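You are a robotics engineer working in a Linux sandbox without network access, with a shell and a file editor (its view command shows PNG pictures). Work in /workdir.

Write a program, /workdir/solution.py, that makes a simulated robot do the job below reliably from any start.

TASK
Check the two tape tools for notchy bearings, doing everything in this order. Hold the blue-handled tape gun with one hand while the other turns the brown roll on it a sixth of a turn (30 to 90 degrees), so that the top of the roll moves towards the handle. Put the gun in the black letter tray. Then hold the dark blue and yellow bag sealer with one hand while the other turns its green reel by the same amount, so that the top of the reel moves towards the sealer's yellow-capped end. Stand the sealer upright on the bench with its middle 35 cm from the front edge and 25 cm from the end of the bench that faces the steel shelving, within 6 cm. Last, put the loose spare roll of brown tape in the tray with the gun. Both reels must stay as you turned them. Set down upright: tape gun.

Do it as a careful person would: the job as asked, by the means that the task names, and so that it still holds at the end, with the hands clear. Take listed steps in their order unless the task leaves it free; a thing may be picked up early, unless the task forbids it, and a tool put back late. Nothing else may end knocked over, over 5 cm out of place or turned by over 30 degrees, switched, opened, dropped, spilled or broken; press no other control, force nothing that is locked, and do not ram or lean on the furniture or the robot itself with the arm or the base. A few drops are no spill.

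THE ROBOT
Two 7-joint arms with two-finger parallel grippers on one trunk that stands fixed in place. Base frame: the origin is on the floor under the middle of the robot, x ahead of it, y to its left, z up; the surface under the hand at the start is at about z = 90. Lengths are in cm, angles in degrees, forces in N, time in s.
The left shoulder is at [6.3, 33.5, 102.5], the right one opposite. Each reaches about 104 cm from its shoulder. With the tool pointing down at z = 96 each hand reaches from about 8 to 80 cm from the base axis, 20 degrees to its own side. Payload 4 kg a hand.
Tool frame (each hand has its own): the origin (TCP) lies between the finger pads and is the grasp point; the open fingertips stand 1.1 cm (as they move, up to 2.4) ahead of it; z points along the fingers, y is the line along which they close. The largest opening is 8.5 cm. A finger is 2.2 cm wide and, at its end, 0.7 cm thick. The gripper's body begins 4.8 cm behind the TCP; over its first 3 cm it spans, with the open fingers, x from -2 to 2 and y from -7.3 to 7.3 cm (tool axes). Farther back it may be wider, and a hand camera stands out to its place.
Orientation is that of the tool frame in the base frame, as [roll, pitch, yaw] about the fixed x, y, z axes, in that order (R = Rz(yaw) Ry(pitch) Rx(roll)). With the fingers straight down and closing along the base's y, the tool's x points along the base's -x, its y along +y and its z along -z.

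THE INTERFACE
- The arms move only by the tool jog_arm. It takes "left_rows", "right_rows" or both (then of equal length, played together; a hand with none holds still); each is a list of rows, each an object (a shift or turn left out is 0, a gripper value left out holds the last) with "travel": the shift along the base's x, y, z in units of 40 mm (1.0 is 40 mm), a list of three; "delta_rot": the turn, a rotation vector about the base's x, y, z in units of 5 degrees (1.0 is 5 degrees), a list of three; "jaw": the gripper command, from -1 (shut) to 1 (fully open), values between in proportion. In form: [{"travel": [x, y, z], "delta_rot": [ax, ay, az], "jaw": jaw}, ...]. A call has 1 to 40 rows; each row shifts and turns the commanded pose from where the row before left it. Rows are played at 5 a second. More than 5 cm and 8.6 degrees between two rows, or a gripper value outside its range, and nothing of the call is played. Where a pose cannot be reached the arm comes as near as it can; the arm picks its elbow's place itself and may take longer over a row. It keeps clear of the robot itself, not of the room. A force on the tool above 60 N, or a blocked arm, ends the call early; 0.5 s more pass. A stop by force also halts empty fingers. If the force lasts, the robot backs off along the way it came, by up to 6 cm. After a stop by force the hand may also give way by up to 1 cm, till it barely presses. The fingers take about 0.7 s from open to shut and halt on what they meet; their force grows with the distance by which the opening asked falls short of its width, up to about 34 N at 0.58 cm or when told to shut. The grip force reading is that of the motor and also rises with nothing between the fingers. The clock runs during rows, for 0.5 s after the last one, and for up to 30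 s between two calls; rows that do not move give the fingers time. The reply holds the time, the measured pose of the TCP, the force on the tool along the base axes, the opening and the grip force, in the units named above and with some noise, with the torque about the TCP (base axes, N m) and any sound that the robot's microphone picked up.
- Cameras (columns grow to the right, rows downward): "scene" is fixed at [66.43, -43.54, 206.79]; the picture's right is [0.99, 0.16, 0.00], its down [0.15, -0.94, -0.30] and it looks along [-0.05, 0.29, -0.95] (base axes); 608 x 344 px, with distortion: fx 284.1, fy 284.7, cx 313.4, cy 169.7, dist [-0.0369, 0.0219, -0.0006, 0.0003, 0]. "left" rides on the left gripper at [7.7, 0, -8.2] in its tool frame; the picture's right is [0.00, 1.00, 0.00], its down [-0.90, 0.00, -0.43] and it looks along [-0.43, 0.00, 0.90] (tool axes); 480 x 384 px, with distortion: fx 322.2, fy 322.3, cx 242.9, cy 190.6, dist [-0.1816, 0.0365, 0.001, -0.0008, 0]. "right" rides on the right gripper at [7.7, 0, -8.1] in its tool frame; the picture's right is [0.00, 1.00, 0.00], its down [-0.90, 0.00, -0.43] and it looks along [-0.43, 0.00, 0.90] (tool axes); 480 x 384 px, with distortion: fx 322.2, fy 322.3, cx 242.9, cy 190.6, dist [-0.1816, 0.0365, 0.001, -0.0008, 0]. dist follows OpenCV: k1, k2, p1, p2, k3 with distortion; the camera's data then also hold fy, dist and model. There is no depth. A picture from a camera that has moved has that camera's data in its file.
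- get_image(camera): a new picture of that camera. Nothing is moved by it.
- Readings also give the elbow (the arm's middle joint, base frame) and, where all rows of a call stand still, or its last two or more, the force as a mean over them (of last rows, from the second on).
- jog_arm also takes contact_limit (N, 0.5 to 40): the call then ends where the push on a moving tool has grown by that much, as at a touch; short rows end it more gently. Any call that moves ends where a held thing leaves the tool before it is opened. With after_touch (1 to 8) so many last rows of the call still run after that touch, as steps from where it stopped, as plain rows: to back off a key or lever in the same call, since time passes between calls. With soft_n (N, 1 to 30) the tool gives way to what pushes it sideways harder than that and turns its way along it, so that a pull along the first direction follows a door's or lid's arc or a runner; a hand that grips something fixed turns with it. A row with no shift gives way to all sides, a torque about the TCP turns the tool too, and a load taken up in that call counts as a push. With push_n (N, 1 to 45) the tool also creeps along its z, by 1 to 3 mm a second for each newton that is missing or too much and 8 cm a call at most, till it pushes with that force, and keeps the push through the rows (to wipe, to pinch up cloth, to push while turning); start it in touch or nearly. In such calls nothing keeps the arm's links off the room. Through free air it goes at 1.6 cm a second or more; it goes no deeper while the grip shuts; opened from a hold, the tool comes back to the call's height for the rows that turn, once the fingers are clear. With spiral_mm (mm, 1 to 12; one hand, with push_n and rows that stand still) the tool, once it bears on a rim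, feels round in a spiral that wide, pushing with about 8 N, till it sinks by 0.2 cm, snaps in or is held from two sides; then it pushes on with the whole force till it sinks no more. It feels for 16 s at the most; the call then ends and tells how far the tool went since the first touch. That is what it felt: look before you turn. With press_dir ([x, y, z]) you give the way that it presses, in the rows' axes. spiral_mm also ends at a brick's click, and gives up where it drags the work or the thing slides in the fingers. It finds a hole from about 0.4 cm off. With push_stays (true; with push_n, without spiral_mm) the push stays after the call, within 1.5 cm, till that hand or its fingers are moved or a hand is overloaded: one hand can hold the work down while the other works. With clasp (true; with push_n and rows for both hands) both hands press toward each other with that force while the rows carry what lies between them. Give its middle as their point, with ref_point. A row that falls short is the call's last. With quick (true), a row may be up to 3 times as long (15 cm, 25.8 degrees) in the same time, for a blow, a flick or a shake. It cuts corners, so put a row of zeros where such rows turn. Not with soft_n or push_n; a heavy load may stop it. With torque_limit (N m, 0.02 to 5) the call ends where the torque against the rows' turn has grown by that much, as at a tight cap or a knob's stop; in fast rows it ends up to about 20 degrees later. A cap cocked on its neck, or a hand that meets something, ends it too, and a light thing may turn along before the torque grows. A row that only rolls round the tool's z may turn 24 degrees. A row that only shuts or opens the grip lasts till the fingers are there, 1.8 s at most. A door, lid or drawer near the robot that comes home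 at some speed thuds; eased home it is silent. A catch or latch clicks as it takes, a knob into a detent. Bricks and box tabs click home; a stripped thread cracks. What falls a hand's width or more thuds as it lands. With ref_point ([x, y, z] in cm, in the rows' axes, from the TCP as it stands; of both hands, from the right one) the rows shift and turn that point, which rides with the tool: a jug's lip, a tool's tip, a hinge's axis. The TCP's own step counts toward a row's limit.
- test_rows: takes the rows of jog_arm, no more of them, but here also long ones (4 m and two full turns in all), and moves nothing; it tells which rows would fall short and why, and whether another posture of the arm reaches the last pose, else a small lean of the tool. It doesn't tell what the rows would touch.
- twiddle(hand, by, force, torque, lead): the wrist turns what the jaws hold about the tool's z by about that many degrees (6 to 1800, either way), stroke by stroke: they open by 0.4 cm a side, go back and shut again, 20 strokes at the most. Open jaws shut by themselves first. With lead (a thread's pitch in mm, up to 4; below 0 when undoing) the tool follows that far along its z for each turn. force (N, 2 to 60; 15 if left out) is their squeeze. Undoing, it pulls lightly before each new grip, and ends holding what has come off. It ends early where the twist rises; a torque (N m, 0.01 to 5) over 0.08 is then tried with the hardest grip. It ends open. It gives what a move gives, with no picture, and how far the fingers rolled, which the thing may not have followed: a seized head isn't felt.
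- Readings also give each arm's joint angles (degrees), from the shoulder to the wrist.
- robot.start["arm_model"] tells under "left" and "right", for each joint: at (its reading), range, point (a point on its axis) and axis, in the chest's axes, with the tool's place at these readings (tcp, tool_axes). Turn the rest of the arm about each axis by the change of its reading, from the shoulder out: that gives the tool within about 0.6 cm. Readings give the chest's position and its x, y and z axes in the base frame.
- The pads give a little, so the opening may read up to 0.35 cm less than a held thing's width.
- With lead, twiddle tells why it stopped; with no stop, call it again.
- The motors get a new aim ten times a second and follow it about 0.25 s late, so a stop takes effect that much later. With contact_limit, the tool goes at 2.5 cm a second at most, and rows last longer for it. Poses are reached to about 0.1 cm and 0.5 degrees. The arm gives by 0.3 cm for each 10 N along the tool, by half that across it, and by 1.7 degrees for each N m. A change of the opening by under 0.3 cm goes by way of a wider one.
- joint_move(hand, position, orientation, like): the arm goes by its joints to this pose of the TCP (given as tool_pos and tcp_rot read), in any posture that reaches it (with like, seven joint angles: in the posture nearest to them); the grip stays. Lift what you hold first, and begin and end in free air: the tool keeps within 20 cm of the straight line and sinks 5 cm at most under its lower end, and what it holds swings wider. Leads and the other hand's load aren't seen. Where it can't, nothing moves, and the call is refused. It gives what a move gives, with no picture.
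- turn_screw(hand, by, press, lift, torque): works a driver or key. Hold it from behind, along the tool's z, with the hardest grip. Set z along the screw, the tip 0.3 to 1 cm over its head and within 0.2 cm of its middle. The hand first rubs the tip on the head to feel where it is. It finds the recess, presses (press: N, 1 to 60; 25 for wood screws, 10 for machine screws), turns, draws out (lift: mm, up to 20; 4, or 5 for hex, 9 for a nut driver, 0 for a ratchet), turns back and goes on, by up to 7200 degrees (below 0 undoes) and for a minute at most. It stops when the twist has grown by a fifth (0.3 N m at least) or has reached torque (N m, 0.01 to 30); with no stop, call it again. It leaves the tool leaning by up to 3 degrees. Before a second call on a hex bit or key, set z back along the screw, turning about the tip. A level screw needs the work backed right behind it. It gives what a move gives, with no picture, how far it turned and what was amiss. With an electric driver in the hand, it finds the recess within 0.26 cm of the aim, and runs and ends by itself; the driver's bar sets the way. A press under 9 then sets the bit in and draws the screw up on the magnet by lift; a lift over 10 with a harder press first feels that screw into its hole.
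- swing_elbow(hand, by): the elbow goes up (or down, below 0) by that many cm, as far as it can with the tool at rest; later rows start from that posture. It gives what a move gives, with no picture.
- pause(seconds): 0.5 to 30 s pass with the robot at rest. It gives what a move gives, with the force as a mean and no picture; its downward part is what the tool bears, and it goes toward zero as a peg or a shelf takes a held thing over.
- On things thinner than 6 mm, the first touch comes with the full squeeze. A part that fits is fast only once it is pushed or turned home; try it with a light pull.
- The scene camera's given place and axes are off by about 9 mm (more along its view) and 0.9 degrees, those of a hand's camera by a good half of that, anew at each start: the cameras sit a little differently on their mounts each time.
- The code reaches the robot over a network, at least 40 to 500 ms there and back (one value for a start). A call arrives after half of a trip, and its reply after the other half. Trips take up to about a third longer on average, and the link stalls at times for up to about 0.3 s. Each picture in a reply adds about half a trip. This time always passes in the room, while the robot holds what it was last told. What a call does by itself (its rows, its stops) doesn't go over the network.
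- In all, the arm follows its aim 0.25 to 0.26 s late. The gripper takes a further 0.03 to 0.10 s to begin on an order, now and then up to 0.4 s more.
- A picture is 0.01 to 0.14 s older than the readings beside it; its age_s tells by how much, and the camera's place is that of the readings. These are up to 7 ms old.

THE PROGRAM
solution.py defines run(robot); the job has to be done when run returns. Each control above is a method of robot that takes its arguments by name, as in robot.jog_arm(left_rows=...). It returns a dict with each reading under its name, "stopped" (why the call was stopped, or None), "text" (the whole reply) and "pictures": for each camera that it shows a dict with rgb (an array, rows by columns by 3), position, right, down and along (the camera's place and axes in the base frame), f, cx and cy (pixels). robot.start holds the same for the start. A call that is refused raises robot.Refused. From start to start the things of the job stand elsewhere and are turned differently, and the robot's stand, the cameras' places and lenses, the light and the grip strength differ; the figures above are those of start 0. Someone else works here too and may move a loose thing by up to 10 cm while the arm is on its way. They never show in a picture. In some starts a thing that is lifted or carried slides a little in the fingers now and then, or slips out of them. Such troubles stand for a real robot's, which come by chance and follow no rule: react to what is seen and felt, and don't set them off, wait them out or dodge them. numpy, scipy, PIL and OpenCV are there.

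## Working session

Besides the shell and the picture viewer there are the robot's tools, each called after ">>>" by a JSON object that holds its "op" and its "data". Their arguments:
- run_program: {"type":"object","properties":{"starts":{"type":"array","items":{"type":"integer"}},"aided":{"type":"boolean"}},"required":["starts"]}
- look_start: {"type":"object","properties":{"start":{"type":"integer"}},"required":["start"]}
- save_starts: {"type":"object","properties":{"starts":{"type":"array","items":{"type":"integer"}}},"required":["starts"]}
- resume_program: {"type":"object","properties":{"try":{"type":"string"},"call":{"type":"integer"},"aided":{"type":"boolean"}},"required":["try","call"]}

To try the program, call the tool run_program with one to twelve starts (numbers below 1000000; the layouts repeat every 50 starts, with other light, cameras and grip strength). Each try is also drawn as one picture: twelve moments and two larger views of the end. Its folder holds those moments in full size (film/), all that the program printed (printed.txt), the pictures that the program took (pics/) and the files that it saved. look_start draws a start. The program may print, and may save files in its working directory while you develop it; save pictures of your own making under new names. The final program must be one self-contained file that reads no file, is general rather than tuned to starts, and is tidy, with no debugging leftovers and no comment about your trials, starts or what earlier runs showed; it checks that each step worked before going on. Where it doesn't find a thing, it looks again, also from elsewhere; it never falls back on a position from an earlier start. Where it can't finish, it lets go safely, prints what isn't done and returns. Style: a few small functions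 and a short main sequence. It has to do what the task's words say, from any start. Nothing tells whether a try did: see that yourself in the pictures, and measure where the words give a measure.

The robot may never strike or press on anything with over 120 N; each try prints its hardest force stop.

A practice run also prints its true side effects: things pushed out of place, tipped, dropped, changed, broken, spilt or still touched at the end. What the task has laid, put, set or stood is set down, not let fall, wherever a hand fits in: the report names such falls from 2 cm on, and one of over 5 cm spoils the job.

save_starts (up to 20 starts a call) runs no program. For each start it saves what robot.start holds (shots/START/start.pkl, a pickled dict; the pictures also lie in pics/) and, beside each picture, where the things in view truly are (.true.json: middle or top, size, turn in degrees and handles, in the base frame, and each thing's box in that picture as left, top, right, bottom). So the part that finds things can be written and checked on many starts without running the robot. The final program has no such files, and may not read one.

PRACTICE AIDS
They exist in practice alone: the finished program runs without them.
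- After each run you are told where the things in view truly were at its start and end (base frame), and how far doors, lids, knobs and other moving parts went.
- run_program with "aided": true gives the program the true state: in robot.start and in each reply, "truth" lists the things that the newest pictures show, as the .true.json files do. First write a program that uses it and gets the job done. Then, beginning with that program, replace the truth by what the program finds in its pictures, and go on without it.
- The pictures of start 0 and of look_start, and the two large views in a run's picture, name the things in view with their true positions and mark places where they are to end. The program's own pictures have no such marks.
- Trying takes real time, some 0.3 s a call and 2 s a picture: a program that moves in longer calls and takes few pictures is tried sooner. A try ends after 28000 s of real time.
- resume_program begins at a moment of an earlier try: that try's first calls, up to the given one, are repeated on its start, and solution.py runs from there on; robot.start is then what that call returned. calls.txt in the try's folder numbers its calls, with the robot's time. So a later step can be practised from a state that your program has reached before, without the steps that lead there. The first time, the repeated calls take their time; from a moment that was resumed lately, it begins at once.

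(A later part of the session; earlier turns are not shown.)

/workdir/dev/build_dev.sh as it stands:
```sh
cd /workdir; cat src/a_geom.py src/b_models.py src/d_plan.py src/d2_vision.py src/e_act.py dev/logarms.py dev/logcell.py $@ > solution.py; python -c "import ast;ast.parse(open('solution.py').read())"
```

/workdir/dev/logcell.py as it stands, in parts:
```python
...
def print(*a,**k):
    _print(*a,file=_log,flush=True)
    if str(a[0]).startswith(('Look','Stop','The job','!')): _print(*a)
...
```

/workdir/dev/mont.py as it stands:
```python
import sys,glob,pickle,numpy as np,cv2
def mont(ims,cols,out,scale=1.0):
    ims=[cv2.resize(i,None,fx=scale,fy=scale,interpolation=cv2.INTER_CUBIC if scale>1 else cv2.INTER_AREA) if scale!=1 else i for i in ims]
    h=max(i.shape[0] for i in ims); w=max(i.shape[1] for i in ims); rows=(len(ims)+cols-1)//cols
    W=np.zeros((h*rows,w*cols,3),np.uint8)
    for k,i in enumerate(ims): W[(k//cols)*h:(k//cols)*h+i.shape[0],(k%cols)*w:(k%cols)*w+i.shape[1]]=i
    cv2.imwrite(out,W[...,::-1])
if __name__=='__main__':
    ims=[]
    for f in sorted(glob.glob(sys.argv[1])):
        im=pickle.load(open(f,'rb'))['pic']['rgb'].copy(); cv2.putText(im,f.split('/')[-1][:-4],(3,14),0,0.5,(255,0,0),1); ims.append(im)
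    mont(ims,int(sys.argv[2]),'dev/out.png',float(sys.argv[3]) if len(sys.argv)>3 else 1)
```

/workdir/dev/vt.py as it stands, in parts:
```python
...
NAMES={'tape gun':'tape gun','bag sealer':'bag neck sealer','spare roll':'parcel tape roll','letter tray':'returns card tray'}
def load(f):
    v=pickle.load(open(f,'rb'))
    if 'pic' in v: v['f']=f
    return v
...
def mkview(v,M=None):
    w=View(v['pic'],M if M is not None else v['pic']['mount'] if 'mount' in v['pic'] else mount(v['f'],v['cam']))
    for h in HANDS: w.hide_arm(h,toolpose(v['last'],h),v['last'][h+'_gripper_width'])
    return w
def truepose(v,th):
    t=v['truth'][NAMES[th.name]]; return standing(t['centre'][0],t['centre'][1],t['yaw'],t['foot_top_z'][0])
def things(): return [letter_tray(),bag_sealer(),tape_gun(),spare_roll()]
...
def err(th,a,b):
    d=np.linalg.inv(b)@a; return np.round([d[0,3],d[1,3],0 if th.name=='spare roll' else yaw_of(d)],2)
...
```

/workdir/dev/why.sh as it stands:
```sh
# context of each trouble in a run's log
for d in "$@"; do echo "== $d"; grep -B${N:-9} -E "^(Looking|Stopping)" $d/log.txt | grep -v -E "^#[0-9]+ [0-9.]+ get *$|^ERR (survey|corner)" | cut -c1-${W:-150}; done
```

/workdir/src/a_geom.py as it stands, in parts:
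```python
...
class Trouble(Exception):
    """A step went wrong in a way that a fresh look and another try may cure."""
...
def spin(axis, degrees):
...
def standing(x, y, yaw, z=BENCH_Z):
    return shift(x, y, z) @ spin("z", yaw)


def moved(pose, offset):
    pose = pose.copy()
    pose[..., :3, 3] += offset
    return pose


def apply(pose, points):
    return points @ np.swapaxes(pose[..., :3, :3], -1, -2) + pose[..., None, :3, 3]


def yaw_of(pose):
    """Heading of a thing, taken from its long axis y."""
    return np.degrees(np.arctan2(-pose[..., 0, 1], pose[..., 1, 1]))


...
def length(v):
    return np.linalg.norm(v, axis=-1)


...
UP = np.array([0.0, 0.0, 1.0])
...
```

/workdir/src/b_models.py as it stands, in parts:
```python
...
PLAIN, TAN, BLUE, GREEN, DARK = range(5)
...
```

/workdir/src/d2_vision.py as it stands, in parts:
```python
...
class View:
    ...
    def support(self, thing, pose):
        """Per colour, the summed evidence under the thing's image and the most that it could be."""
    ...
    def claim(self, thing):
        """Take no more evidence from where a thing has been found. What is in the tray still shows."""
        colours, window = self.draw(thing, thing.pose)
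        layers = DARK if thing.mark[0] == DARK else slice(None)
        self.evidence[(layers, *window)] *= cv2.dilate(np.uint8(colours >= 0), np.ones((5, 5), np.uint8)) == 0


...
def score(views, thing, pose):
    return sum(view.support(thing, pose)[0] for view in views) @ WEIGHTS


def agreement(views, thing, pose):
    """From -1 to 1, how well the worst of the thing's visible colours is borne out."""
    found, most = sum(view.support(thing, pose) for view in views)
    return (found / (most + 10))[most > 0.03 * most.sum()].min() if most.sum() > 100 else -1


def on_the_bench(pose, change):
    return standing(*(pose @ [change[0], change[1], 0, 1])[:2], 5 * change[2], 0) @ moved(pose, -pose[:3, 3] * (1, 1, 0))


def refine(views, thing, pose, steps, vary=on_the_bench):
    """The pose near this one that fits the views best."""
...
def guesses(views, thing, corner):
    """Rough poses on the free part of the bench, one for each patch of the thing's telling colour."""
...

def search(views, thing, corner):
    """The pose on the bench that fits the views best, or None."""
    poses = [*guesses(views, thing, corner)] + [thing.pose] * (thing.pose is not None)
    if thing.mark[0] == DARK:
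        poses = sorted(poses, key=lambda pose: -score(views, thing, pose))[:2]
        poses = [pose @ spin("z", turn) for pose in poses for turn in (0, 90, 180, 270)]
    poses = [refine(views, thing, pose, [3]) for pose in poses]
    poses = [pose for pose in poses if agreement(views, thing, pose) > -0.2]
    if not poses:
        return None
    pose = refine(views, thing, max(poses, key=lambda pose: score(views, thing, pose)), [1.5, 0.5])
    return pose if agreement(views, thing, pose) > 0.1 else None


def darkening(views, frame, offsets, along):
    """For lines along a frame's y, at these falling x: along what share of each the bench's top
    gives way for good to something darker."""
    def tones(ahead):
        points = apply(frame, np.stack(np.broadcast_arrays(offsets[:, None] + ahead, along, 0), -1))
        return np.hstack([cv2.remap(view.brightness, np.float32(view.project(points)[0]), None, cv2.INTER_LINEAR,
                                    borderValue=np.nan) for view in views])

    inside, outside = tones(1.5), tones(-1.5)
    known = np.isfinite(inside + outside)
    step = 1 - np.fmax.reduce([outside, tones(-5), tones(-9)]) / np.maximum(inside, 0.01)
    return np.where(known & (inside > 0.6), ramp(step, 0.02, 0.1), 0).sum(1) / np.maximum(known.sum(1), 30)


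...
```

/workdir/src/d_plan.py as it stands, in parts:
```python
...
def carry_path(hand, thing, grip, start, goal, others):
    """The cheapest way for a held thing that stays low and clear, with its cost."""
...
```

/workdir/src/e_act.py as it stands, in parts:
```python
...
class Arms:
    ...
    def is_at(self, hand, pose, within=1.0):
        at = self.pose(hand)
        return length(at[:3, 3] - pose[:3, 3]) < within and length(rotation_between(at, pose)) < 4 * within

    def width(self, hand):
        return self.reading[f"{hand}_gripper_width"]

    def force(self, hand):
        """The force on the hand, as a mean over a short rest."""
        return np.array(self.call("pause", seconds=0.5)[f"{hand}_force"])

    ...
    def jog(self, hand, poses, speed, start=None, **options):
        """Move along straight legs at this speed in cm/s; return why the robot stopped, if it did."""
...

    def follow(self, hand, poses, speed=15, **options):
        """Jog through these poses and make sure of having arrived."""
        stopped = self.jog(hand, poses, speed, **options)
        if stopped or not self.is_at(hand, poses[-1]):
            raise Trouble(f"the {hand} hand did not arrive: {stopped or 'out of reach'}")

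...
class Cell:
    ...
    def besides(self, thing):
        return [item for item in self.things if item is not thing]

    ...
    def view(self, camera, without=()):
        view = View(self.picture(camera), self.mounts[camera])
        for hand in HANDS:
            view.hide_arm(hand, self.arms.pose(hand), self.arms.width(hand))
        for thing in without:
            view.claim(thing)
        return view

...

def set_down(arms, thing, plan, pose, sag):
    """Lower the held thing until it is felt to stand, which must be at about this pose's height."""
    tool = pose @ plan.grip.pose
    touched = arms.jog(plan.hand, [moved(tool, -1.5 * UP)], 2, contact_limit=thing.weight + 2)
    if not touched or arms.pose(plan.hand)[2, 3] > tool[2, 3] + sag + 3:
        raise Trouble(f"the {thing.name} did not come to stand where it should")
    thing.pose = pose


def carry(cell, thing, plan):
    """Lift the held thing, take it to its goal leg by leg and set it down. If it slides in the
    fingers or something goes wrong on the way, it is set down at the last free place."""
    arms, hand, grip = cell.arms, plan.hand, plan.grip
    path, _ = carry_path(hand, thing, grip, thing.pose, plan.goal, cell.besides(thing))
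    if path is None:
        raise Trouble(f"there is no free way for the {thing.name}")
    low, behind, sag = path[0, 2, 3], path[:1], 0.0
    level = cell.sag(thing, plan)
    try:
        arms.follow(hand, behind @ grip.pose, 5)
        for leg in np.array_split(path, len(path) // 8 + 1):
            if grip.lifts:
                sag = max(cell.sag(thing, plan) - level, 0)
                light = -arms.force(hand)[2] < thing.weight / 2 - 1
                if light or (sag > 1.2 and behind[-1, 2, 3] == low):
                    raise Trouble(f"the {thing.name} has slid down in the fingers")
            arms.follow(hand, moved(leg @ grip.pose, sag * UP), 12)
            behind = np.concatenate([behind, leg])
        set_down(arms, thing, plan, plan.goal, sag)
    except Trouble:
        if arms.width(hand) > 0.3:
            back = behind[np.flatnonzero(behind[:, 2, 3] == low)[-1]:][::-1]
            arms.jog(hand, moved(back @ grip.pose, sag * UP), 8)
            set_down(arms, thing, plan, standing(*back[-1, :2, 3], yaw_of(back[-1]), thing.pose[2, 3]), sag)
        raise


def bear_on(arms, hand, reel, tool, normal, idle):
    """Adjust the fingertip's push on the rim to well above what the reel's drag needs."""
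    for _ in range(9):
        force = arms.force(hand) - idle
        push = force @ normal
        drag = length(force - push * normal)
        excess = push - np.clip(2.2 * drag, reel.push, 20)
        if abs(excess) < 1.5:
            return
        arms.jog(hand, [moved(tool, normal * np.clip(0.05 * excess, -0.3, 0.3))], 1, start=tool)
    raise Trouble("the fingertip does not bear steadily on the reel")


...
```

View /workdir/dev/out.png

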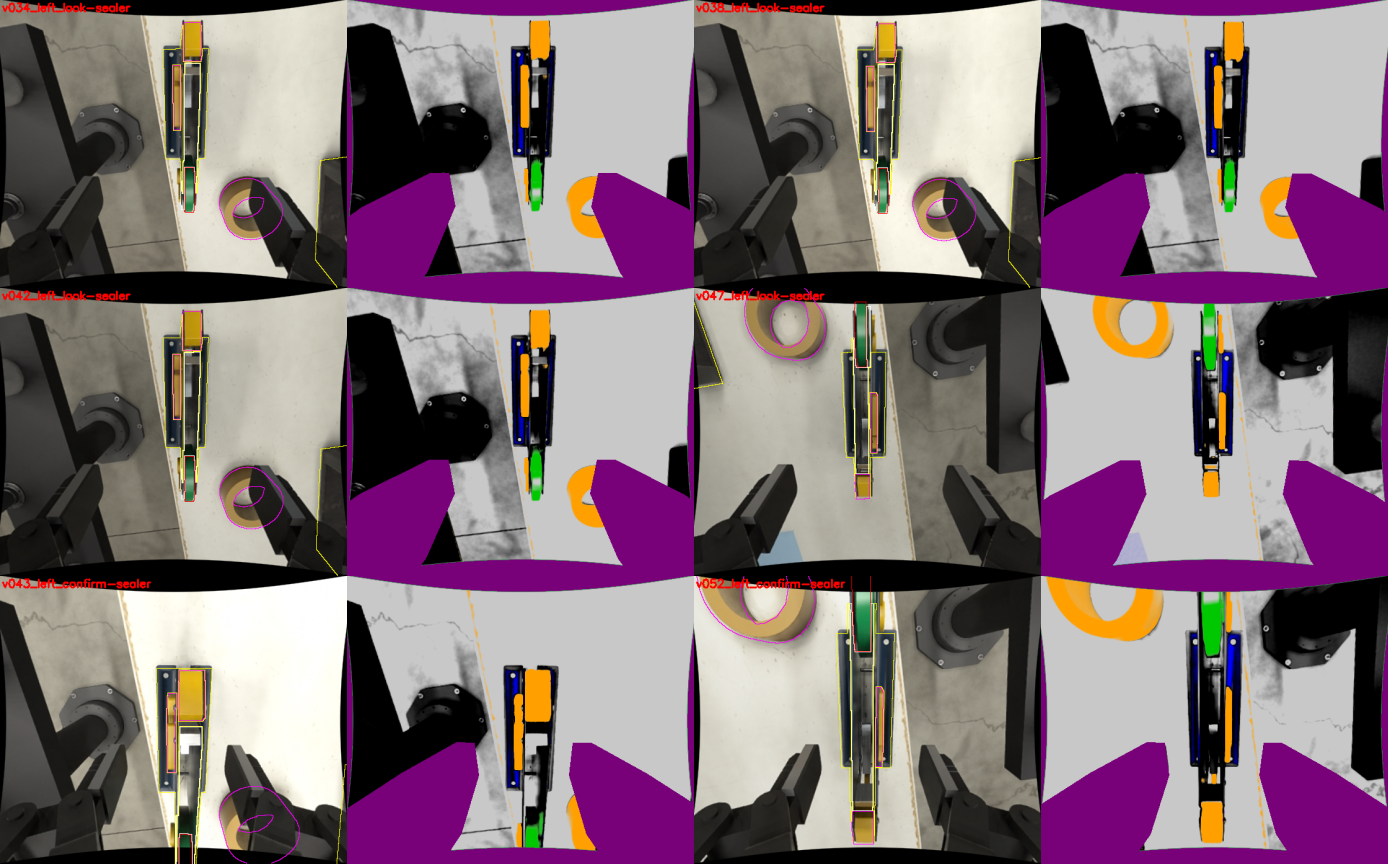

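```bash
cd /workdir && export OMP_NUM_THREADS=1; cat > dev/vreplay.py <<'E'
exec(open('/workdir/dev/vt.py').read().split("if __name__")[0])
T={t.name.split()[1]:t for t in things()}; R={}; rng=np.random.default_rng(0)
for f in sum([sorted(glob.glob(a)) for a in sys.argv[1:]],[]):
    tag=f.split('_')[-1][:-4]
    if not tag.startswith(('look','confirm')): continue
    v=load(f); th=T[tag.split('-')[1]]; w=mkview(v); p0=truepose(v,th)
    if v['truth'][NAMES[th.name]]['tilt']>3: continue
    for o in T.values():
        if o is not th and NAMES[o.name] in v['truth']: o.pose=truepose(v,o); w.claim(o)
    b=v['truth']['packing bench end']['top']; corner=standing(b[0]-43.5,b[1]-21.5,0)
    th.pose=on_the_bench(p0,rng.normal(0,0.25 if tag[0]=='l' else 0.1,3))
    p=search([w],th,corner) if tag[0]=='l' else refine([w],th,th.pose,[1.5,0.5])
    s=w.support(th,p0 if p is None else p); a=(s[0]/(s[1]+10)).round(2)[s[1]>0]
    if p is None: print(f[5:-4],'NONE',a,s[1][s[1]>0]); continue
    e=err(th,p,p0); ag=agreement([w],th,p); R.setdefault(tag,[]).append([*e,ag])
    if abs(e[:2]).max()>0.6 or abs(e[2])>2.5 or ag<0.25: print(f[5:-4],e,'agree %.2f'%ag,a,s[1][s[1]>0])
for k,e in R.items(): print(k,len(e),np.mean(e,0).round(2),np.std(e,0).round(2))
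E
python dev/vreplay.py 'runs/015*/v*.pkl'
```

```text
015_start52/v017_right_confirm-gun [ 0.05  0.65 -0.29] agree 0.80 [0.8  0.86] [ 6019. 13011.]
015_start55/v036_left_confirm-sealer [ 0.06  0.11 -0.2 ] agree 0.21 [0.96 0.21 0.77] [ 9102.  1893. 11648.]
015_start56/v034_left_look-sealer [23.62  3.59 15.77] agree 0.96 [-0.8   0.96] [   39. 21250.]
015_start56/v038_left_look-sealer [23.49  3.63 15.85] agree 0.95 [-0.81  0.95] [   44. 21325.]
015_start56/v047_left_look-sealer [21.24  8.61 28.93] agree 0.78 [0.78] [22717.]
look-gun 19 [ 0.03 -0.05  0.09  0.8 ] [0.11 0.18 0.33 0.06]
confirm-gun 38 [ 0.03 -0.06  0.06  0.77] [0.07 0.19 0.4  0.07]
look-sealer 19 [3.6  0.82 3.08 0.68] [8.32 2.15 7.81 0.13]
confirm-sealer 30 [ 0.03  0.01 -0.09  0.65] [0.08 0.15 0.31 0.16]
look-roll 13 [ 0.11 -0.03  0.    0.76] [0.14 0.09 0.   0.09]
confirm-roll 26 [ 0.07 -0.02  0.    0.79] [0.09 0.12 0.   0.07]
```

```bash
cd /workdir && export OMP_NUM_THREADS=1; python - <<'E'
s=open('src/d2_vision.py').read()
a=s.index("def search("); b=s.index("def darkening")
s=s[:a]+'''def search(views, thing, corner):
    """The pose on the bench that fits the views best, or None."""
    def credible(pose, least):
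        telling = sum(view.support(thing, pose)[0, thing.mark[0]] for view in views)
        return telling > 20 and agreement(views, thing, pose) > least

    poses = [*guesses(views, thing, corner)]
    if thing.mark[0] == DARK:
        poses = sorted(poses, key=lambda pose: -score(views, thing, pose))[:2]
        poses = [pose @ spin("z", turn) for pose in poses for turn in (0, 90, 180, 270)]
    poses = [refine(views, thing, pose, [3]) for pose in poses]
    if thing.pose is not None:
        poses.append(refine(views, thing, thing.pose, [1]))
    poses = [pose for pose in poses if credible(pose, -0.2)]
    if not poses:
        return None
    pose = refine(views, thing, max(poses, key=lambda pose: score(views, thing, pose)), [1.5, 0.5])
    return pose if credible(pose, 0.1) else None


'''+s[b:]
open('src/d2_vision.py','w').write(s)
E
grep -B8 "has been moved" runs/015_start5[679]/log.txt | grep -E "ERR|>>" | cut -c1-170
for w in 0.5 0.2; do sed -i -E "s/^WEIGHTS = .*/WEIGHTS = np.array([0, 1, 1.5, 3, $w])/" src/d2_vision.py; python dev/vreplay.py 'runs/01[15]*/v*sealer.pkl'; done
```

```text
runs/015_start56/log.txt-ERR look-sealer bag sealer [-0.0, -0.2, 0.0, -0.4]
runs/015_start56/log.txt-#184 279.5 jog l [50.3, 22.6, 109.3] F [-0.4, -0.8, 0.0] w 8.51  >>bag neck [50.4, 16.6, 97.7] y171.0 t0
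runs/015_start57/log.txt-ERR confirm-roll spare roll [0.3, -0.1, 0.0, 0.0]
runs/015_start57/log.txt-#288 477.1 jog l [62.8, -7.7, 98.2] F [0.3, 0.1, 0.2] w 4.21  >>parcel t [55.4, -8.4, 92.4] y46.0 t0
runs/015_start59/log.txt-ERR look-sealer bag sealer [0.2, -0.1, 0.0, 0.1]
runs/015_start59/log.txt-#176 261.1 jog l [62.8, 21.0, 109.3] F [-0.5, 0.2, 0.0] w 8.49  >>bag neck [66.5, 23.4, 97.7] y177.0 t0 >>sealer tape reel now -1.2
runs/015_start59/log.txt-#177 262.2 jog l [62.7, 21.0, 109.4] F [0.4, -0.4, -0.1] w 5.98  >>bag neck [68.0, 24.9, 97.7] y176.0 t0
015_start55/v036_left_confirm-sealer [ 0.07  0.11 -0.13] agree 0.21 [0.96 0.21 0.77] [ 9093.  1882. 11683.]
look-sealer 31 [ 0.02 -0.03 -0.2   0.62] [0.09 0.16 0.28 0.11]
confirm-sealer 42 [ 0.03  0.01 -0.13  0.65] [0.07 0.14 0.33 0.17]
015_start55/v036_left_confirm-sealer [ 0.13  0.1  -0.39] agree 0.20 [0.96 0.2  0.76] [ 9099.  1859. 11613.]
015_start55/v041_right_confirm-sealer [ 0.14  0.64 -0.65] agree 0.65 [0.74 0.65 0.75] [ 2718.   454. 10745.]
look-sealer 31 [ 0.02 -0.02 -0.2   0.62] [0.09 0.13 0.26 0.11]
confirm-sealer 42 [ 0.04  0.01 -0.14  0.65] [0.08 0.16 0.36 0.16]
```

```bash
cd /workdir && export OMP_NUM_THREADS=1; sed -i -E "s/^WEIGHTS = .*/WEIGHTS = np.array([0, 1, 1.5, 3, 0.4])/" src/d2_vision.py; python - <<'E'
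s=open('src/e_act.py').read()
s=s.replace('''    def follow(self, hand, poses, speed=15, **options):
        """Jog through these poses and make sure of having arrived."""
        stopped = self.jog(hand, poses, speed, **options)
        if stopped or not self.is_at(hand, poses[-1]):''','''    def follow(self, hand, poses, speed=15, within=1.0, **options):
        """Jog through these poses and make sure of having arrived."""
        stopped = self.jog(hand, poses, speed, **options)
        if stopped or not self.is_at(hand, poses[-1], within):''')
a=s.index("def set_down("); b=s.index("def bear_on")
s=s[:a]+'''def set_down(arms, thing, plan, pose, sag):
    """Lower the held thing; tell whether it was felt to stand at about this pose's height."""
    tool = pose @ plan.grip.pose
    touched = arms.jog(plan.hand, [moved(tool, -1.5 * UP)], 2, contact_limit=thing.weight + 2)
    return touched and arms.pose(plan.hand)[2, 3] < tool[2, 3] + sag + 3


def retreat(arms, thing, plan, path, sag):
    """Set a held thing down at the last low place of its way, or else where it came from."""
    tools = moved(path @ plan.grip.pose, sag * UP)
    here = length(apply(tools - arms.pose(plan.hand), 10 * np.eye(3))).sum(-1).argmin()
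    for stop in np.flatnonzero(path[:here + 1, 2, 3] == path[0, 2, 3])[[-1, 0]]:
        arms.jog(plan.hand, tools[stop:here + 1][::-1], 8)
        if set_down(arms, thing, plan, standing(*path[stop, :2, 3], yaw_of(path[stop])), sag):
            return
        here = stop


def carry(cell, thing, plan):
    """Lift the held thing, take it to its goal leg by leg, watching it in the fingers, and set it down."""
    arms, hand, grip = cell.arms, plan.hand, plan.grip
    path, _ = carry_path(hand, thing, grip, thing.pose, plan.goal, cell.besides(thing))
    if path is None:
        raise Trouble(f"there is no free way for the {thing.name}")
    seated, sag = cell.sag(thing, plan), 0.0
    try:
        arms.follow(hand, path[:1] @ grip.pose, 5)
        for leg in np.array_split(path, len(path) // 8 + 1):
            if grip.lifts:
                sag = max(cell.sag(thing, plan) - seated, 0)
                light = -arms.force(hand)[2] < thing.weight / 2 - 1
                if light or (sag > 1.2 and leg[0, 2, 3] == path[0, 2, 3]):
                    raise Trouble(f"the {thing.name} has slid down in the fingers")
            arms.follow(hand, moved(leg @ grip.pose, sag * UP), 12, within=2)
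        if not set_down(arms, thing, plan, plan.goal, sag):
            raise Trouble(f"the {thing.name} did not come to stand where it should")
    except Trouble:
        if arms.width(hand) > 0.3:
            retreat(arms, thing, plan, path, sag)
        raise


'''+s[b:]
s=s.replace('''        excess = push - np.clip(2.2 * drag, reel.push, 20)
        if abs(excess) < 1.5:
            return
        arms.jog(hand, [moved(tool, normal * np.clip(0.05 * excess, -0.3, 0.3))], 1, start=tool)''','''        wanted = np.clip(2.2 * drag, reel.push, 20)
        if abs(push - wanted) < max(1.5, wanted / 5):
            return
        arms.jog(hand, [moved(tool, normal * np.clip(0.07 * (push - wanted), -0.4, 0.4))], 1, start=tool)''')
s=s.replace("push=11","push=12")
open('src/e_act.py','w').write(s)
s=open('src/b_models.py').read(); open('src/b_models.py','w').write(s.replace("push=11","push=11.5"))
E
sh dev/build_dev.sh; cat > dev/sags.sh <<'E'
# real slides (true sag > 0.7) and false sag readings in dev logs
for d in "$@"; do awk -v d=$d '/^LOOK/{n=$2" "$3} /^SAG/{ if($4>0.7||$2>1.2) printf "%s %s seen %s true %s tilt %s\n",d,n,$2,$4,$6}' $d/log.txt; done
E
sh dev/sags.sh runs/015*
```

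```text
runs/015_start57 tape gun seen 0.5 true 0.9 tilt 1
runs/015_start57 tape gun seen 0.5 true 1.0 tilt 1
runs/015_start57 spare roll seen -0.7 true 1.0 tilt 7
```

>>> {"op": "run_program", "data": {"starts": [60,61,62,63,64,65,66,67,68,69,70,71], "aided": true}}

```text
start 60: the program ran to its end; ended at 544 s after 280 calls; force stops 0; side effects: none; picture: runs/016_start60/film.png
truly, at the start (base frame, cm): tape gun middle [49.3, -24.8, 97.5], turned 1.0 degrees; tape gun reel middle [48.9, -16.5, 100.2], turned to 0.0 degrees (shut 0.0, open 360.0); card tray top [78.1, -2.8, 90.4], turned -88.0 degrees; bag neck sealer middle [57.6, 25.2, 97.7], turned 158.0 degrees; sealer tape reel middle [54.3, 16.7, 99.5], turned to -0.0 degrees (shut 0.0, open 360.0); packing bench end top [78.5, -33.5, 90.0], turned -90.0 degrees; parcel tape roll middle [41.3, 4.1, 92.4], turned 128.0 degrees; returns card tray middle [78.1, -2.8, 93.2], turned -88.0 degrees; tape gun roller middle [49.3, -18.9, 91.7], turned to -0.0 degrees (shut 0.0, open 360.0)
truly, at the end (base frame, cm): tape gun middle [78.8, -6.2, 97.9], turned -68.0 degrees; tape gun reel middle [86.3, -2.8, 100.6], turned to 59.9 degrees (shut 0.0, open 360.0); card tray top [78.1, -2.8, 90.4], turned -88.0 degrees; bag neck sealer middle [69.4, -29.9, 97.7], turned 105.0 degrees; sealer tape reel middle [60.6, -32.3, 99.5], turned to 61.0 degrees (shut 0.0, open 360.0); packing bench end top [78.5, -33.5, 90.0], turned -90.0 degrees; parcel tape roll middle [69.8, 0.5, 92.8], turned 72.0 degrees; returns card tray middle [78.1, -2.8, 93.2], turned -88.0 degrees; sealer tape arm middle [74.3, -28.5, 97.2], turned to -0.0 degrees (shut 0.0, open 20.0)
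truly, parts that move: tape gun reel turns from 0 (shut) to 360 (open) degrees: 0 at the start, -0.3 to 59.9 on the way, 59.9 at the end; sealer tape reel turns from 0 (shut) to 360 (open) degrees: -0 at the start, -0.6 to 65.8 on the way, 61 at the end; tape gun roller turns from 0 (shut) to 360 (open) degrees: -0 at the start, -5.2 to 24.7 on the way, 4 at the end; spray bottle trigger turns from 0 (shut) to 20 (open) degrees: -0 at the start, -0 to -0 on the way, -0 at the end; sealer tape arm turns from 0 (shut) to 20 (open) degrees: -0 at the start, -0 to -0 on the way, -0 at the end
Looking again, since the bag sealer has been moved.
The job is done.

start 61: the program ran to its end; ended at 561 s after 348 calls; force stops 0; side effects: none; picture: runs/016_start61/film.png
truly, at the start (base frame, cm): tape gun middle [57.7, -19.2, 97.5], turned 0.0 degrees; tape gun reel middle [57.3, -10.9, 100.2], turned to 0.0 degrees (shut 0.0, open 360.0); card tray top [87.0, -3.0, 90.4], turned -90.0 degrees; bag neck sealer middle [77.2, 26.7, 97.7], turned -162.0 degrees; sealer tape reel middle [80.0, 18.1, 99.5], turned to -0.0 degrees (shut 0.0, open 360.0); packing bench end top [83.5, -38.5, 90.0], turned -90.0 degrees; parcel tape roll middle [45.0, 6.5, 92.4], turned -82.0 degrees; returns card tray middle [87.0, -3.0, 93.2], turned -90.0 degrees
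truly, at the end (base frame, cm): tape gun middle [87.8, -6.6, 97.9], turned -70.0 degrees; tape gun reel middle [95.5, -3.5, 100.6], turned to 57.4 degrees (shut 0.0, open 360.0); card tray top [87.0, -3.0, 90.4], turned -90.0 degrees; bag neck sealer middle [75.9, -35.3, 97.7], turned 135.0 degrees; sealer tape reel middle [69.4, -41.7, 99.5], turned to 59.1 degrees (shut 0.0, open 360.0); packing bench end top [83.5, -38.5, 90.0], turned -90.0 degrees; parcel tape roll middle [79.8, -0.2, 92.8], turned -133.0 degrees; returns card tray middle [87.0, -3.0, 93.2], turned -90.0 degrees
truly, parts that move: tape gun reel turns from 0 (shut) to 360 (open) degrees: 0 at the start, -0.3 to 57.4 on the way, 57.4 at the end; sealer tape reel turns from 0 (shut) to 360 (open) degrees: -0 at the start, -1.3 to 60 on the way, 59.1 at the end; sealer tape arm turns from 0 (shut) to 20 (open) degrees: -0 at the start, -0 to -0 on the way, -0 at the end; tape gun roller turns from 0 (shut) to 360 (open) degrees: -0 at the start, -2.4 to 33 on the way, 6.5 at the end
Looking again, since the bag sealer has been moved.
Looking again, since the bag sealer has been moved.
Looking again, since the bag sealer has been moved.
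The job is done.

start 62: the program ran to its end; ended at 656 s after 354 calls; force stops 0; side effects: none; picture: runs/016_start62/film.png
truly, at the start (base frame, cm): tape gun middle [43.0, -19.0, 97.5], turned 26.0 degrees; tape gun reel middle [39.1, -11.6, 100.2], turned to 0.0 degrees (shut 0.0, open 360.0); card tray top [83.2, 4.5, 90.4], turned 173.0 degrees; bag neck sealer middle [58.7, 29.8, 97.7], turned -170.0 degrees; sealer tape reel middle [60.3, 20.8, 99.5], turned to -0.0 degrees (shut 0.0, open 360.0); packing bench end top [78.5, -33.5, 90.0], turned -90.0 degrees; parcel tape roll middle [47.5, 9.2, 92.4], turned 74.0 degrees; returns card tray middle [83.2, 4.5, 93.2], turned 173.0 degrees; tape gun roller middle [40.5, -13.6, 91.7], turned to -0.0 degrees (shut 0.0, open 360.0); sealer tape arm middle [57.8, 34.8, 97.2], turned to -0.0 degrees (shut 0.0, open 20.0)
truly, at the end (base frame, cm): tape gun middle [81.4, 7.0, 97.9], turned -37.0 degrees; tape gun reel middle [86.2, 13.8, 100.6], turned to 63.8 degrees (shut 0.0, open 360.0); card tray top [83.2, 4.5, 90.4], turned 173.0 degrees; bag neck sealer middle [70.6, -30.4, 97.7], turned -135.0 degrees; sealer tape reel middle [77.1, -36.8, 99.5], turned to 65.3 degrees (shut 0.0, open 360.0); packing bench end top [78.5, -33.5, 90.0], turned -90.0 degrees; parcel tape roll middle [86.3, -3.7, 92.8], turned 32.0 degrees; returns card tray middle [83.2, 4.5, 93.2], turned 173.0 degrees; sealer tape arm middle [67.0, -26.8, 97.2], turned to -0.0 degrees (shut 0.0, open 20.0)
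truly, parts that move: tape gun reel turns from 0 (shut) to 360 (open) degrees: 0 at the start, -0.1 to 63.8 on the way, 63.8 at the end; sealer tape reel turns from 0 (shut) to 360 (open) degrees: -0 at the start, -3.1 to 65.3 on the way, 65.3 at the end; tape gun roller turns from 0 (shut) to 360 (open) degrees: -0 at the start, -1.1 to 26.6 on the way, 1.2 at the end; sealer tape arm turns from 0 (shut) to 20 (open) degrees: -0 at the start, -0 to -0 on the way, -0 at the end
Looking again, since the bag sealer has been moved.
The job is done.

start 63: the program ran to its end; ended at 588 s after 379 calls; force stops 0; side effects: none; picture: runs/016_start63/film.png
truly, at the start (base frame, cm): tape gun middle [69.8, -22.7, 97.5], turned 22.0 degrees; tape gun reel middle [66.4, -15.1, 100.2], turned to 0.0 degrees (shut 0.0, open 360.0); card tray top [84.6, 24.3, 90.4], turned -7.0 degrees; bag neck sealer middle [51.9, 21.3, 97.7], turned 156.0 degrees; sealer tape reel middle [48.2, 12.9, 99.5], turned to -0.0 degrees (shut 0.0, open 360.0); packing bench end top [83.5, -28.5, 90.0], turned -90.0 degrees; parcel tape roll middle [47.1, -4.9, 92.4], turned 64.0 degrees; returns card tray middle [84.6, 24.3, 93.2], turned -7.0 degrees; sealer tape arm middle [54.0, 25.9, 97.2], turned to -0.0 degrees (shut 0.0, open 20.0)
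truly, at the end (base frame, cm): tape gun middle [84.1, 26.4, 97.9], turned -48.0 degrees; tape gun reel middle [90.0, 32.3, 100.6], turned to 63.4 degrees (shut 0.0, open 360.0); card tray top [84.6, 24.3, 90.4], turned -7.0 degrees; bag neck sealer middle [74.7, -25.5, 97.7], turned 120.0 degrees; sealer tape reel middle [66.9, -30.1, 99.5], turned to 58.4 degrees (shut 0.0, open 360.0); packing bench end top [83.5, -28.5, 90.0], turned -90.0 degrees; parcel tape roll middle [87.3, 15.9, 92.8], turned 44.0 degrees; returns card tray middle [84.6, 24.3, 93.2], turned -7.0 degrees
truly, parts that move: tape gun reel turns from 0 (shut) to 360 (open) degrees: 0 at the start, -0.1 to 63.4 on the way, 63.4 at the end; sealer tape reel turns from 0 (shut) to 360 (open) degrees: -0 at the start, -1.9 to 60.8 on the way, 58.4 at the end; sealer tape arm turns from 0 (shut) to 20 (open) degrees: -0 at the start, -0 to -0 on the way, -0 at the end; tape gun roller turns from 0 (shut) to 360 (open) degrees: -0 at the start, -56.4 to 41.5 on the way, -52.8 at the end
Looking again, since the bag sealer has slid down in the fingers.
Looking again, since the bag sealer has slid down in the fingers.
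Looking again, since the left hand did not arrive: stopped in row 7 (left hand): the held thing left the tool; the commanded pose is now the measured one.
The job is done.

start 64: the program ran to its end; ended at 366 s after 205 calls; force stops 0; side effects: none; picture: runs/016_start64/film.png
truly, at the start (base frame, cm): tape gun middle [54.5, -19.1, 97.5], turned -11.0 degrees; tape gun reel middle [55.8, -10.9, 100.2], turned to 0.0 degrees (shut 0.0, open 360.0); card tray top [75.7, 9.2, 90.4], turned -179.0 degrees; bag neck sealer middle [49.6, 29.5, 97.7], turned -136.0 degrees; sealer tape reel middle [55.9, 23.0, 99.5], turned to -0.0 degrees (shut 0.0, open 360.0); packing bench end top [78.5, -28.5, 90.0], turned -90.0 degrees; parcel tape roll middle [42.6, 7.5, 92.4], turned 133.0 degrees; returns card tray middle [75.7, 9.2, 93.2], turned -179.0 degrees; sealer tape arm middle [46.0, 33.2, 97.2], turned to -0.0 degrees (shut 0.0, open 20.0); tape gun roller middle [55.7, -13.3, 91.7], turned to -0.0 degrees (shut 0.0, open 360.0)
truly, at the end (base frame, cm): tape gun middle [72.4, 11.6, 97.9], turned -19.0 degrees; tape gun reel middle [74.8, 19.6, 100.6], turned to 57.9 degrees (shut 0.0, open 360.0); card tray top [75.7, 9.2, 90.4], turned -179.0 degrees; bag neck sealer middle [51.5, 39.7, 97.7], turned 179.0 degrees; sealer tape reel middle [51.3, 30.6, 99.5], turned to 59.5 degrees (shut 0.0, open 360.0); packing bench end top [78.5, -28.5, 90.0], turned -90.0 degrees; parcel tape roll middle [42.6, 7.5, 92.4], turned 133.0 degrees; returns card tray middle [75.7, 9.2, 93.2], turned -179.0 degrees; sealer tape arm middle [51.6, 44.8, 97.2], turned to -0.0 degrees (shut 0.0, open 20.0)
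truly, parts that move: tape gun reel turns from 0 (shut) to 360 (open) degrees: 0 at the start, -0.6 to 57.9 on the way, 57.9 at the end; sealer tape reel turns from 0 (shut) to 360 (open) degrees: -0 at the start, -0.7 to 61.9 on the way, 59.5 at the end; sealer tape arm turns from 0 (shut) to 20 (open) degrees: -0 at the start, -0 to -0 on the way, -0 at the end; tape gun roller turns from 0 (shut) to 360 (open) degrees: -0 at the start, -0 to 5.6 on the way, 5.6 at the end
Looking again, since the bag sealer has been moved.
Stopping, since joint_move was refused: it found no way there; nothing moved. Not done: stand the bag sealer in its place; put the spare roll in the tray.

start 65: the program ran to its end; ended at 409 s after 260 calls; force stops 0; side effects: none; picture: runs/016_start65/film.png
truly, at the start (base frame, cm): tape gun middle [59.5, -32.6, 97.5], turned -37.0 degrees; tape gun reel middle [64.2, -25.7, 100.2], turned to 0.0 degrees (shut 0.0, open 360.0); card tray top [82.0, -3.0, 90.4], turned -90.0 degrees; bag neck sealer middle [55.0, 18.6, 97.7], turned -180.0 degrees; sealer tape reel middle [55.0, 9.5, 99.5], turned to -0.0 degrees (shut 0.0, open 360.0); packing bench end top [78.5, -38.5, 90.0], turned -90.0 degrees; parcel tape roll middle [43.1, -8.9, 92.4], turned -153.0 degrees; returns card tray middle [82.0, -3.0, 93.2], turned -90.0 degrees; sealer tape arm middle [55.0, 23.7, 97.2], turned to -0.0 degrees (shut 0.0, open 20.0)
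truly, at the end (base frame, cm): tape gun middle [84.4, -4.3, 97.9], turned -50.0 degrees; tape gun reel middle [90.6, 1.3, 100.6], turned to 67.2 degrees (shut 0.0, open 360.0); card tray top [82.0, -3.0, 90.4], turned -90.0 degrees; bag neck sealer middle [69.8, -35.3, 97.7], turned 150.0 degrees; sealer tape reel middle [65.2, -43.2, 99.5], turned to 60.3 degrees (shut 0.0, open 360.0); packing bench end top [78.5, -38.5, 90.0], turned -90.0 degrees; parcel tape roll middle [74.4, 0.3, 92.8], turned -149.0 degrees; returns card tray middle [82.0, -3.0, 93.2], turned -90.0 degrees; sealer tape arm middle [72.3, -30.9, 97.2], turned to -0.0 degrees (shut 0.0, open 20.0)
truly, parts that move: tape gun reel turns from 0 (shut) to 360 (open) degrees: 0 at the start, -0.2 to 67.2 on the way, 67.2 at the end; sealer tape reel turns from 0 (shut) to 360 (open) degrees: -0 at the start, -2 to 61.5 on the way, 60.3 at the end; sealer tape arm turns from 0 (shut) to 20 (open) degrees: -0 at the start, -0 to -0 on the way, -0 at the end; tape gun roller turns from 0 (shut) to 360 (open) degrees: -0.5 at the start, -0.5 to -0.5 on the way, -0.5 at the end
The job is done.

start 66: the program ran to its end; ended at 500 s after 300 calls; force stops 0; side effects: none; picture: runs/016_start66/film.png
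truly, at the start (base frame, cm): tape gun middle [48.9, -21.3, 97.5], turned 0.0 degrees; tape gun reel middle [48.6, -13.0, 100.2], turned to 0.0 degrees (shut 0.0, open 360.0); card tray top [87.3, -1.8, 90.4], turned -172.0 degrees; bag neck sealer middle [60.7, 28.6, 97.7], turned -123.0 degrees; sealer tape reel middle [68.3, 23.6, 99.5], turned to -0.0 degrees (shut 0.0, open 360.0); packing bench end top [83.5, -38.5, 90.0], turned -90.0 degrees; parcel tape roll middle [60.6, -10.3, 92.4], turned -68.0 degrees; returns card tray middle [87.3, -1.8, 93.2], turned -172.0 degrees; tape gun roller middle [49.0, -15.4, 91.7], turned to -0.0 degrees (shut 0.0, open 360.0)
truly, at the end (base frame, cm): tape gun middle [87.5, -5.1, 97.9], turned -33.0 degrees; tape gun reel middle [91.7, 2.1, 100.6], turned to 57.6 degrees (shut 0.0, open 360.0); card tray top [87.3, -1.8, 90.4], turned -172.0 degrees; bag neck sealer middle [73.8, -35.9, 97.7], turned 104.0 degrees; sealer tape reel middle [65.0, -38.1, 99.5], turned to 60.5 degrees (shut 0.0, open 360.0); packing bench end top [83.5, -38.5, 90.0], turned -90.0 degrees; parcel tape roll middle [80.5, 5.2, 92.8], turned -41.0 degrees; returns card tray middle [87.3, -1.8, 93.2], turned -172.0 degrees
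truly, parts that move: tape gun reel turns from 0 (shut) to 360 (open) degrees: 0 at the start, -0.3 to 57.6 on the way, 57.6 at the end; sealer tape reel turns from 0 (shut) to 360 (open) degrees: -0 at the start, -0 to 61.7 on the way, 60.5 at the end; tape gun roller turns from 0 (shut) to 360 (open) degrees: -0 at the start, -0.3 to 31.9 on the way, 7.4 at the end; sealer tape arm turns from 0 (shut) to 20 (open) degrees: -0 at the start, -0 to -0 on the way, -0 at the end
Looking again, since the bag sealer has been moved.
The job is done.

start 67: the program ran to its end; ended at 357 s after 218 calls; force stops 0; side effects: none; picture: runs/016_start67/film.png
truly, at the start (base frame, cm): tape gun middle [50.3, -13.6, 97.5], turned -31.0 degrees; tape gun reel middle [54.3, -6.3, 100.2], turned to 0.0 degrees (shut 0.0, open 360.0); card tray top [87.0, 7.0, 90.4], turned -90.0 degrees; bag neck sealer middle [64.1, 33.2, 97.7], turned -173.0 degrees; sealer tape reel middle [65.2, 24.2, 99.5], turned to -0.0 degrees (shut 0.0, open 360.0); packing bench end top [83.5, -28.5, 90.0], turned -90.0 degrees; parcel tape roll middle [45.1, 16.9, 92.4], turned -95.0 degrees; returns card tray middle [87.0, 7.0, 93.2], turned -90.0 degrees
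truly, at the end (base frame, cm): tape gun middle [88.2, 3.5, 97.9], turned -71.0 degrees; tape gun reel middle [95.9, 6.5, 100.6], turned to 61.2 degrees (shut 0.0, open 360.0); card tray top [87.0, 7.0, 90.4], turned -90.0 degrees; bag neck sealer middle [70.7, 36.0, 97.7], turned -180.0 degrees; sealer tape reel middle [70.7, 26.9, 99.5], turned to 61.9 degrees (shut 0.0, open 360.0); packing bench end top [83.5, -28.5, 90.0], turned -90.0 degrees; parcel tape roll middle [45.1, 16.9, 92.4], turned -95.0 degrees; returns card tray middle [87.0, 7.0, 93.2], turned -90.0 degrees
truly, parts that move: tape gun reel turns from 0 (shut) to 360 (open) degrees: 0 at the start, -0.1 to 61.2 on the way, 61.2 at the end; sealer tape reel turns from 0 (shut) to 360 (open) degrees: -0 at the start, -2 to 65 on the way, 61.9 at the end; tape gun roller turns from 0 (shut) to 360 (open) degrees: -0 at the start, -0 to 7.3 on the way, 7.3 at the end; sealer tape arm turns from 0 (shut) to 20 (open) degrees: -0 at the start, -0 to -0 on the way, -0 at the end; spray bottle trigger turns from 0 (shut) to 20 (open) degrees: -0 at the start, -0 to -0 on the way, -0 at the end
Looking again, since the bag sealer has been moved.
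Looking again, since no hand can do this with the bag sealer where it stands.
Looking again, since no hand can do this with the bag sealer where it stands.
Looking again, since no hand can do this with the bag sealer where it stands.
Looking again, since no hand can do this with the bag sealer where it stands.
Looking again, since no hand can do this with the bag sealer where it stands.
Looking again, since no hand can do this with the bag sealer where it stands.
Looking again, since no hand can do this with the bag sealer where it stands.
Looking again, since no hand can do this with the bag sealer where it stands.
Looking again, since no hand can do this with the bag sealer where it stands.
Looking again, since no hand can do this with the bag sealer where it stands.
Looking again, since no hand can do this with the bag sealer where it stands.
Stopping, since the bag sealer could not be handled. Not done: stand the bag sealer in its place; put the spare roll in the tray.

start 68: the program ran to its end; ended at 470 s after 282 calls; force stops 0; side effects: none; picture: runs/016_start68/film.png
truly, at the start (base frame, cm): tape gun middle [43.7, -13.5, 97.5], turned 2.0 degrees; tape gun reel middle [43.0, -5.2, 100.2], turned to 0.0 degrees (shut 0.0, open 360.0); card tray top [77.2, 11.9, 90.4], turned 5.0 degrees; bag neck sealer middle [54.2, 39.0, 97.7], turned 171.0 degrees; sealer tape reel middle [52.8, 30.0, 99.5], turned to -0.0 degrees (shut 0.0, open 360.0); packing bench end top [78.5, -28.5, 90.0], turned -90.0 degrees; parcel tape roll middle [39.8, 18.2, 92.4], turned -176.0 degrees; returns card tray middle [77.2, 11.9, 93.2], turned 5.0 degrees; tape gun roller middle [43.5, -7.6, 91.7], turned to -0.0 degrees (shut 0.0, open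 360.0); sealer tape arm middle [55.0, 44.0, 97.2], turned to -0.0 degrees (shut 0.0, open 20.0)
truly, at the end (base frame, cm): tape gun middle [75.9, 13.8, 97.9], turned -35.0 degrees; tape gun reel middle [80.4, 20.8, 100.6], turned to 58.0 degrees (shut 0.0, open 360.0); card tray top [77.2, 11.9, 90.4], turned 5.0 degrees; bag neck sealer middle [70.0, -26.1, 97.7], turned 136.0 degrees; sealer tape reel middle [63.6, -32.6, 99.5], turned to 60.9 degrees (shut 0.0, open 360.0); packing bench end top [78.5, -28.5, 90.0], turned -90.0 degrees; parcel tape roll middle [80.5, 3.9, 92.8], turned -124.0 degrees; returns card tray middle [77.2, 11.9, 93.2], turned 5.0 degrees; sealer tape arm middle [73.5, -22.4, 97.2], turned to -0.0 degrees (shut 0.0, open 20.0)
truly, parts that move: tape gun reel turns from 0 (shut) to 360 (open) degrees: 0 at the start, -0.7 to 58.1 on the way, 58 at the end; sealer tape reel turns from 0 (shut) to 360 (open) degrees: -0 at the start, -1.6 to 63.5 on the way, 60.9 at the end; tape gun roller turns from 0 (shut) to 360 (open) degrees: -0 at the start, -0 to 5.7 on the way, 5.7 at the end; sealer tape arm turns from 0 (shut) to 20 (open) degrees: -0 at the start, -0 to -0 on the way, -0 at the end
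The job is done.

start 69: the program ran to its end; ended at 538 s after 328 calls; force stops 0; side effects: none; picture: runs/016_start69/film.png
truly, at the start (base frame, cm): tape gun middle [67.0, -27.4, 97.5], turned 41.0 degrees; tape gun reel middle [61.3, -21.3, 100.2], turned to 0.0 degrees (shut 0.0, open 360.0); card tray top [82.3, 8.3, 90.4], turned -5.0 degrees; bag neck sealer middle [54.8, 22.4, 97.7], turned 107.0 degrees; sealer tape reel middle [46.1, 19.7, 99.5], turned to -0.0 degrees (shut 0.0, open 360.0); packing bench end top [83.5, -28.5, 90.0], turned -90.0 degrees; parcel tape roll middle [47.5, -1.4, 92.4], turned 62.0 degrees; returns card tray middle [82.3, 8.3, 93.2], turned -5.0 degrees; sealer tape arm middle [59.7, 23.9, 97.2], turned to -0.0 degrees (shut 0.0, open 20.0)
truly, at the end (base frame, cm): tape gun middle [81.1, 6.0, 97.9], turned -146.0 degrees; tape gun reel middle [86.0, -0.7, 100.6], turned to 63.5 degrees (shut 0.0, open 360.0); card tray top [82.3, 8.3, 90.4], turned -5.0 degrees; bag neck sealer middle [74.4, -24.5, 97.7], turned 104.0 degrees; sealer tape reel middle [65.6, -26.8, 99.5], turned to 61.9 degrees (shut 0.0, open 360.0); packing bench end top [83.5, -28.5, 90.0], turned -90.0 degrees; parcel tape roll middle [87.2, 16.0, 92.8], turned 98.0 degrees; returns card tray middle [82.3, 8.3, 93.2], turned -5.0 degrees
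truly, parts that move: tape gun reel turns from 0 (shut) to 360 (open) degrees: 0 at the start, 0 to 63.6 on the way, 63.5 at the end; sealer tape reel turns from 0 (shut) to 360 (open) degrees: -0 at the start, -0.7 to 63.6 on the way, 61.9 at the end; sealer tape arm turns from 0 (shut) to 20 (open) degrees: -0 at the start, -0 to -0 on the way, -0 at the end; tape gun roller turns from 0 (shut) to 360 (open) degrees: -0 at the start, -39.2 to 18.9 on the way, -37.4 at the end
! error 8 survey spare roll [0.6, 1.8, 0.0, 0.0]
! error 14 survey spare roll [0.6, 1.8, 0.0, 0.0]
! error 21 survey spare roll [0.5, 2.0, 0.0, 0.0]
! error 33 survey spare roll [0.8, 2.0, 0.0, 0.0]
Looking again, since the bag sealer has been moved.
! error 38 survey spare roll [0.7, 1.8, 0.0, 0.0]
! error 44 survey spare roll [0.5, 2.0, 0.0, 0.0]
! error 57 survey spare roll [0.6, 1.7, 0.0, 0.0]
The job is done.

start 70: the program ran to its end; ended at 419 s after 250 calls; force stops 0; side effects: none; picture: runs/016_start70/film.png
truly, at the start (base frame, cm): tape gun middle [55.3, -23.3, 97.5], turned 0.0 degrees; tape gun reel middle [55.0, -15.0, 100.2], turned to 0.0 degrees (shut 0.0, open 360.0); card tray top [82.0, -3.0, 90.4], turned -90.0 degrees; bag neck sealer middle [44.1, 29.2, 97.7], turned 127.0 degrees; sealer tape reel middle [36.8, 23.7, 99.5], turned to -0.0 degrees (shut 0.0, open 360.0); packing bench end top [78.5, -38.5, 90.0], turned -90.0 degrees; parcel tape roll middle [57.1, -4.4, 92.4], turned -97.0 degrees; returns card tray middle [82.0, -3.0, 93.2], turned -90.0 degrees; sealer tape arm middle [48.1, 32.2, 97.2], turned to -0.0 degrees (shut 0.0, open 20.0); tape gun roller middle [55.3, -17.4, 91.7], turned to -0.0 degrees (shut 0.0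, open 360.0)
truly, at the end (base frame, cm): tape gun middle [82.5, -7.0, 97.9], turned -70.0 degrees; tape gun reel middle [90.2, -3.8, 100.6], turned to 62.3 degrees (shut 0.0, open 360.0); card tray top [82.0, -3.0, 90.4], turned -90.0 degrees; bag neck sealer middle [70.6, -35.7, 97.7], turned 120.0 degrees; sealer tape reel middle [62.7, -40.3, 99.5], turned to 62.0 degrees (shut 0.0, open 360.0); packing bench end top [78.5, -38.5, 90.0], turned -90.0 degrees; parcel tape roll middle [74.4, 0.4, 92.8], turned -92.0 degrees; returns card tray middle [82.0, -3.0, 93.2], turned -90.0 degrees
truly, parts that move: tape gun reel turns from 0 (shut) to 360 (open) degrees: 0 at the start, -0.1 to 62.3 on the way, 62.3 at the end; sealer tape reel turns from 0 (shut) to 360 (open) degrees: -0 at the start, -0 to 64.9 on the way, 62 at the end; sealer tape arm turns from 0 (shut) to 20 (open) degrees: -0 at the start, -0 to -0 on the way, -0 at the end; tape gun roller turns from 0 (shut) to 360 (open) degrees: -0 at the start, -8.2 to 26.7 on the way, -8.1 at the end
The job is done.

start 71: the program ran to its end; ended at 624 s after 362 calls; force stops 0; side effects: none; picture: runs/016_start71/film.png
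truly, at the start (base frame, cm): tape gun middle [61.1, -9.7, 97.5], turned 20.0 degrees; tape gun reel middle [57.9, -2.0, 100.2], turned to 0.0 degrees (shut 0.0, open 360.0); card tray top [87.0, 7.0, 90.4], turned -90.0 degrees; bag neck sealer middle [76.8, 33.1, 97.7], turned 146.0 degrees; sealer tape reel middle [71.7, 25.5, 99.5], turned to -0.0 degrees (shut 0.0, open 360.0); packing bench end top [83.5, -28.5, 90.0], turned -90.0 degrees; parcel tape roll middle [46.0, 15.8, 92.4], turned -169.0 degrees; returns card tray middle [87.0, 7.0, 93.2], turned -90.0 degrees; tape gun roller middle [59.1, -4.1, 91.7], turned to -0.0 degrees (shut 0.0, open 360.0)
truly, at the end (base frame, cm): tape gun middle [87.1, 3.2, 97.9], turned -70.0 degrees; tape gun reel middle [94.8, 6.4, 100.6], turned to 62.0 degrees (shut 0.0, open 360.0); card tray top [87.0, 7.0, 90.4], turned -90.0 degrees; bag neck sealer middle [77.4, -25.8, 97.7], turned 60.0 degrees; sealer tape reel middle [69.5, -21.3, 99.5], turned to 57.6 degrees (shut 0.0, open 360.0); packing bench end top [83.5, -28.5, 90.0], turned -90.0 degrees; parcel tape roll middle [79.0, 10.5, 92.8], turned 144.0 degrees; returns card tray middle [87.0, 7.0, 93.2], turned -90.0 degrees
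truly, parts that move: tape gun reel turns from 0 (shut) to 360 (open) degrees: 0 at the start, -0.5 to 62 on the way, 62 at the end; sealer tape reel turns from 0 (shut) to 360 (open) degrees: -0 at the start, -0.4 to 63.8 on the way, 57.6 at the end; tape gun roller turns from 0 (shut) to 360 (open) degrees: -0 at the start, -0 to 2.8 on the way, 2.8 at the end; sealer tape arm turns from 0 (shut) to 20 (open) degrees: -0 at the start, -0 to -0 on the way, -0 at the end
Looking again, since the bag sealer has slid down in the fingers.
The job is done.
```

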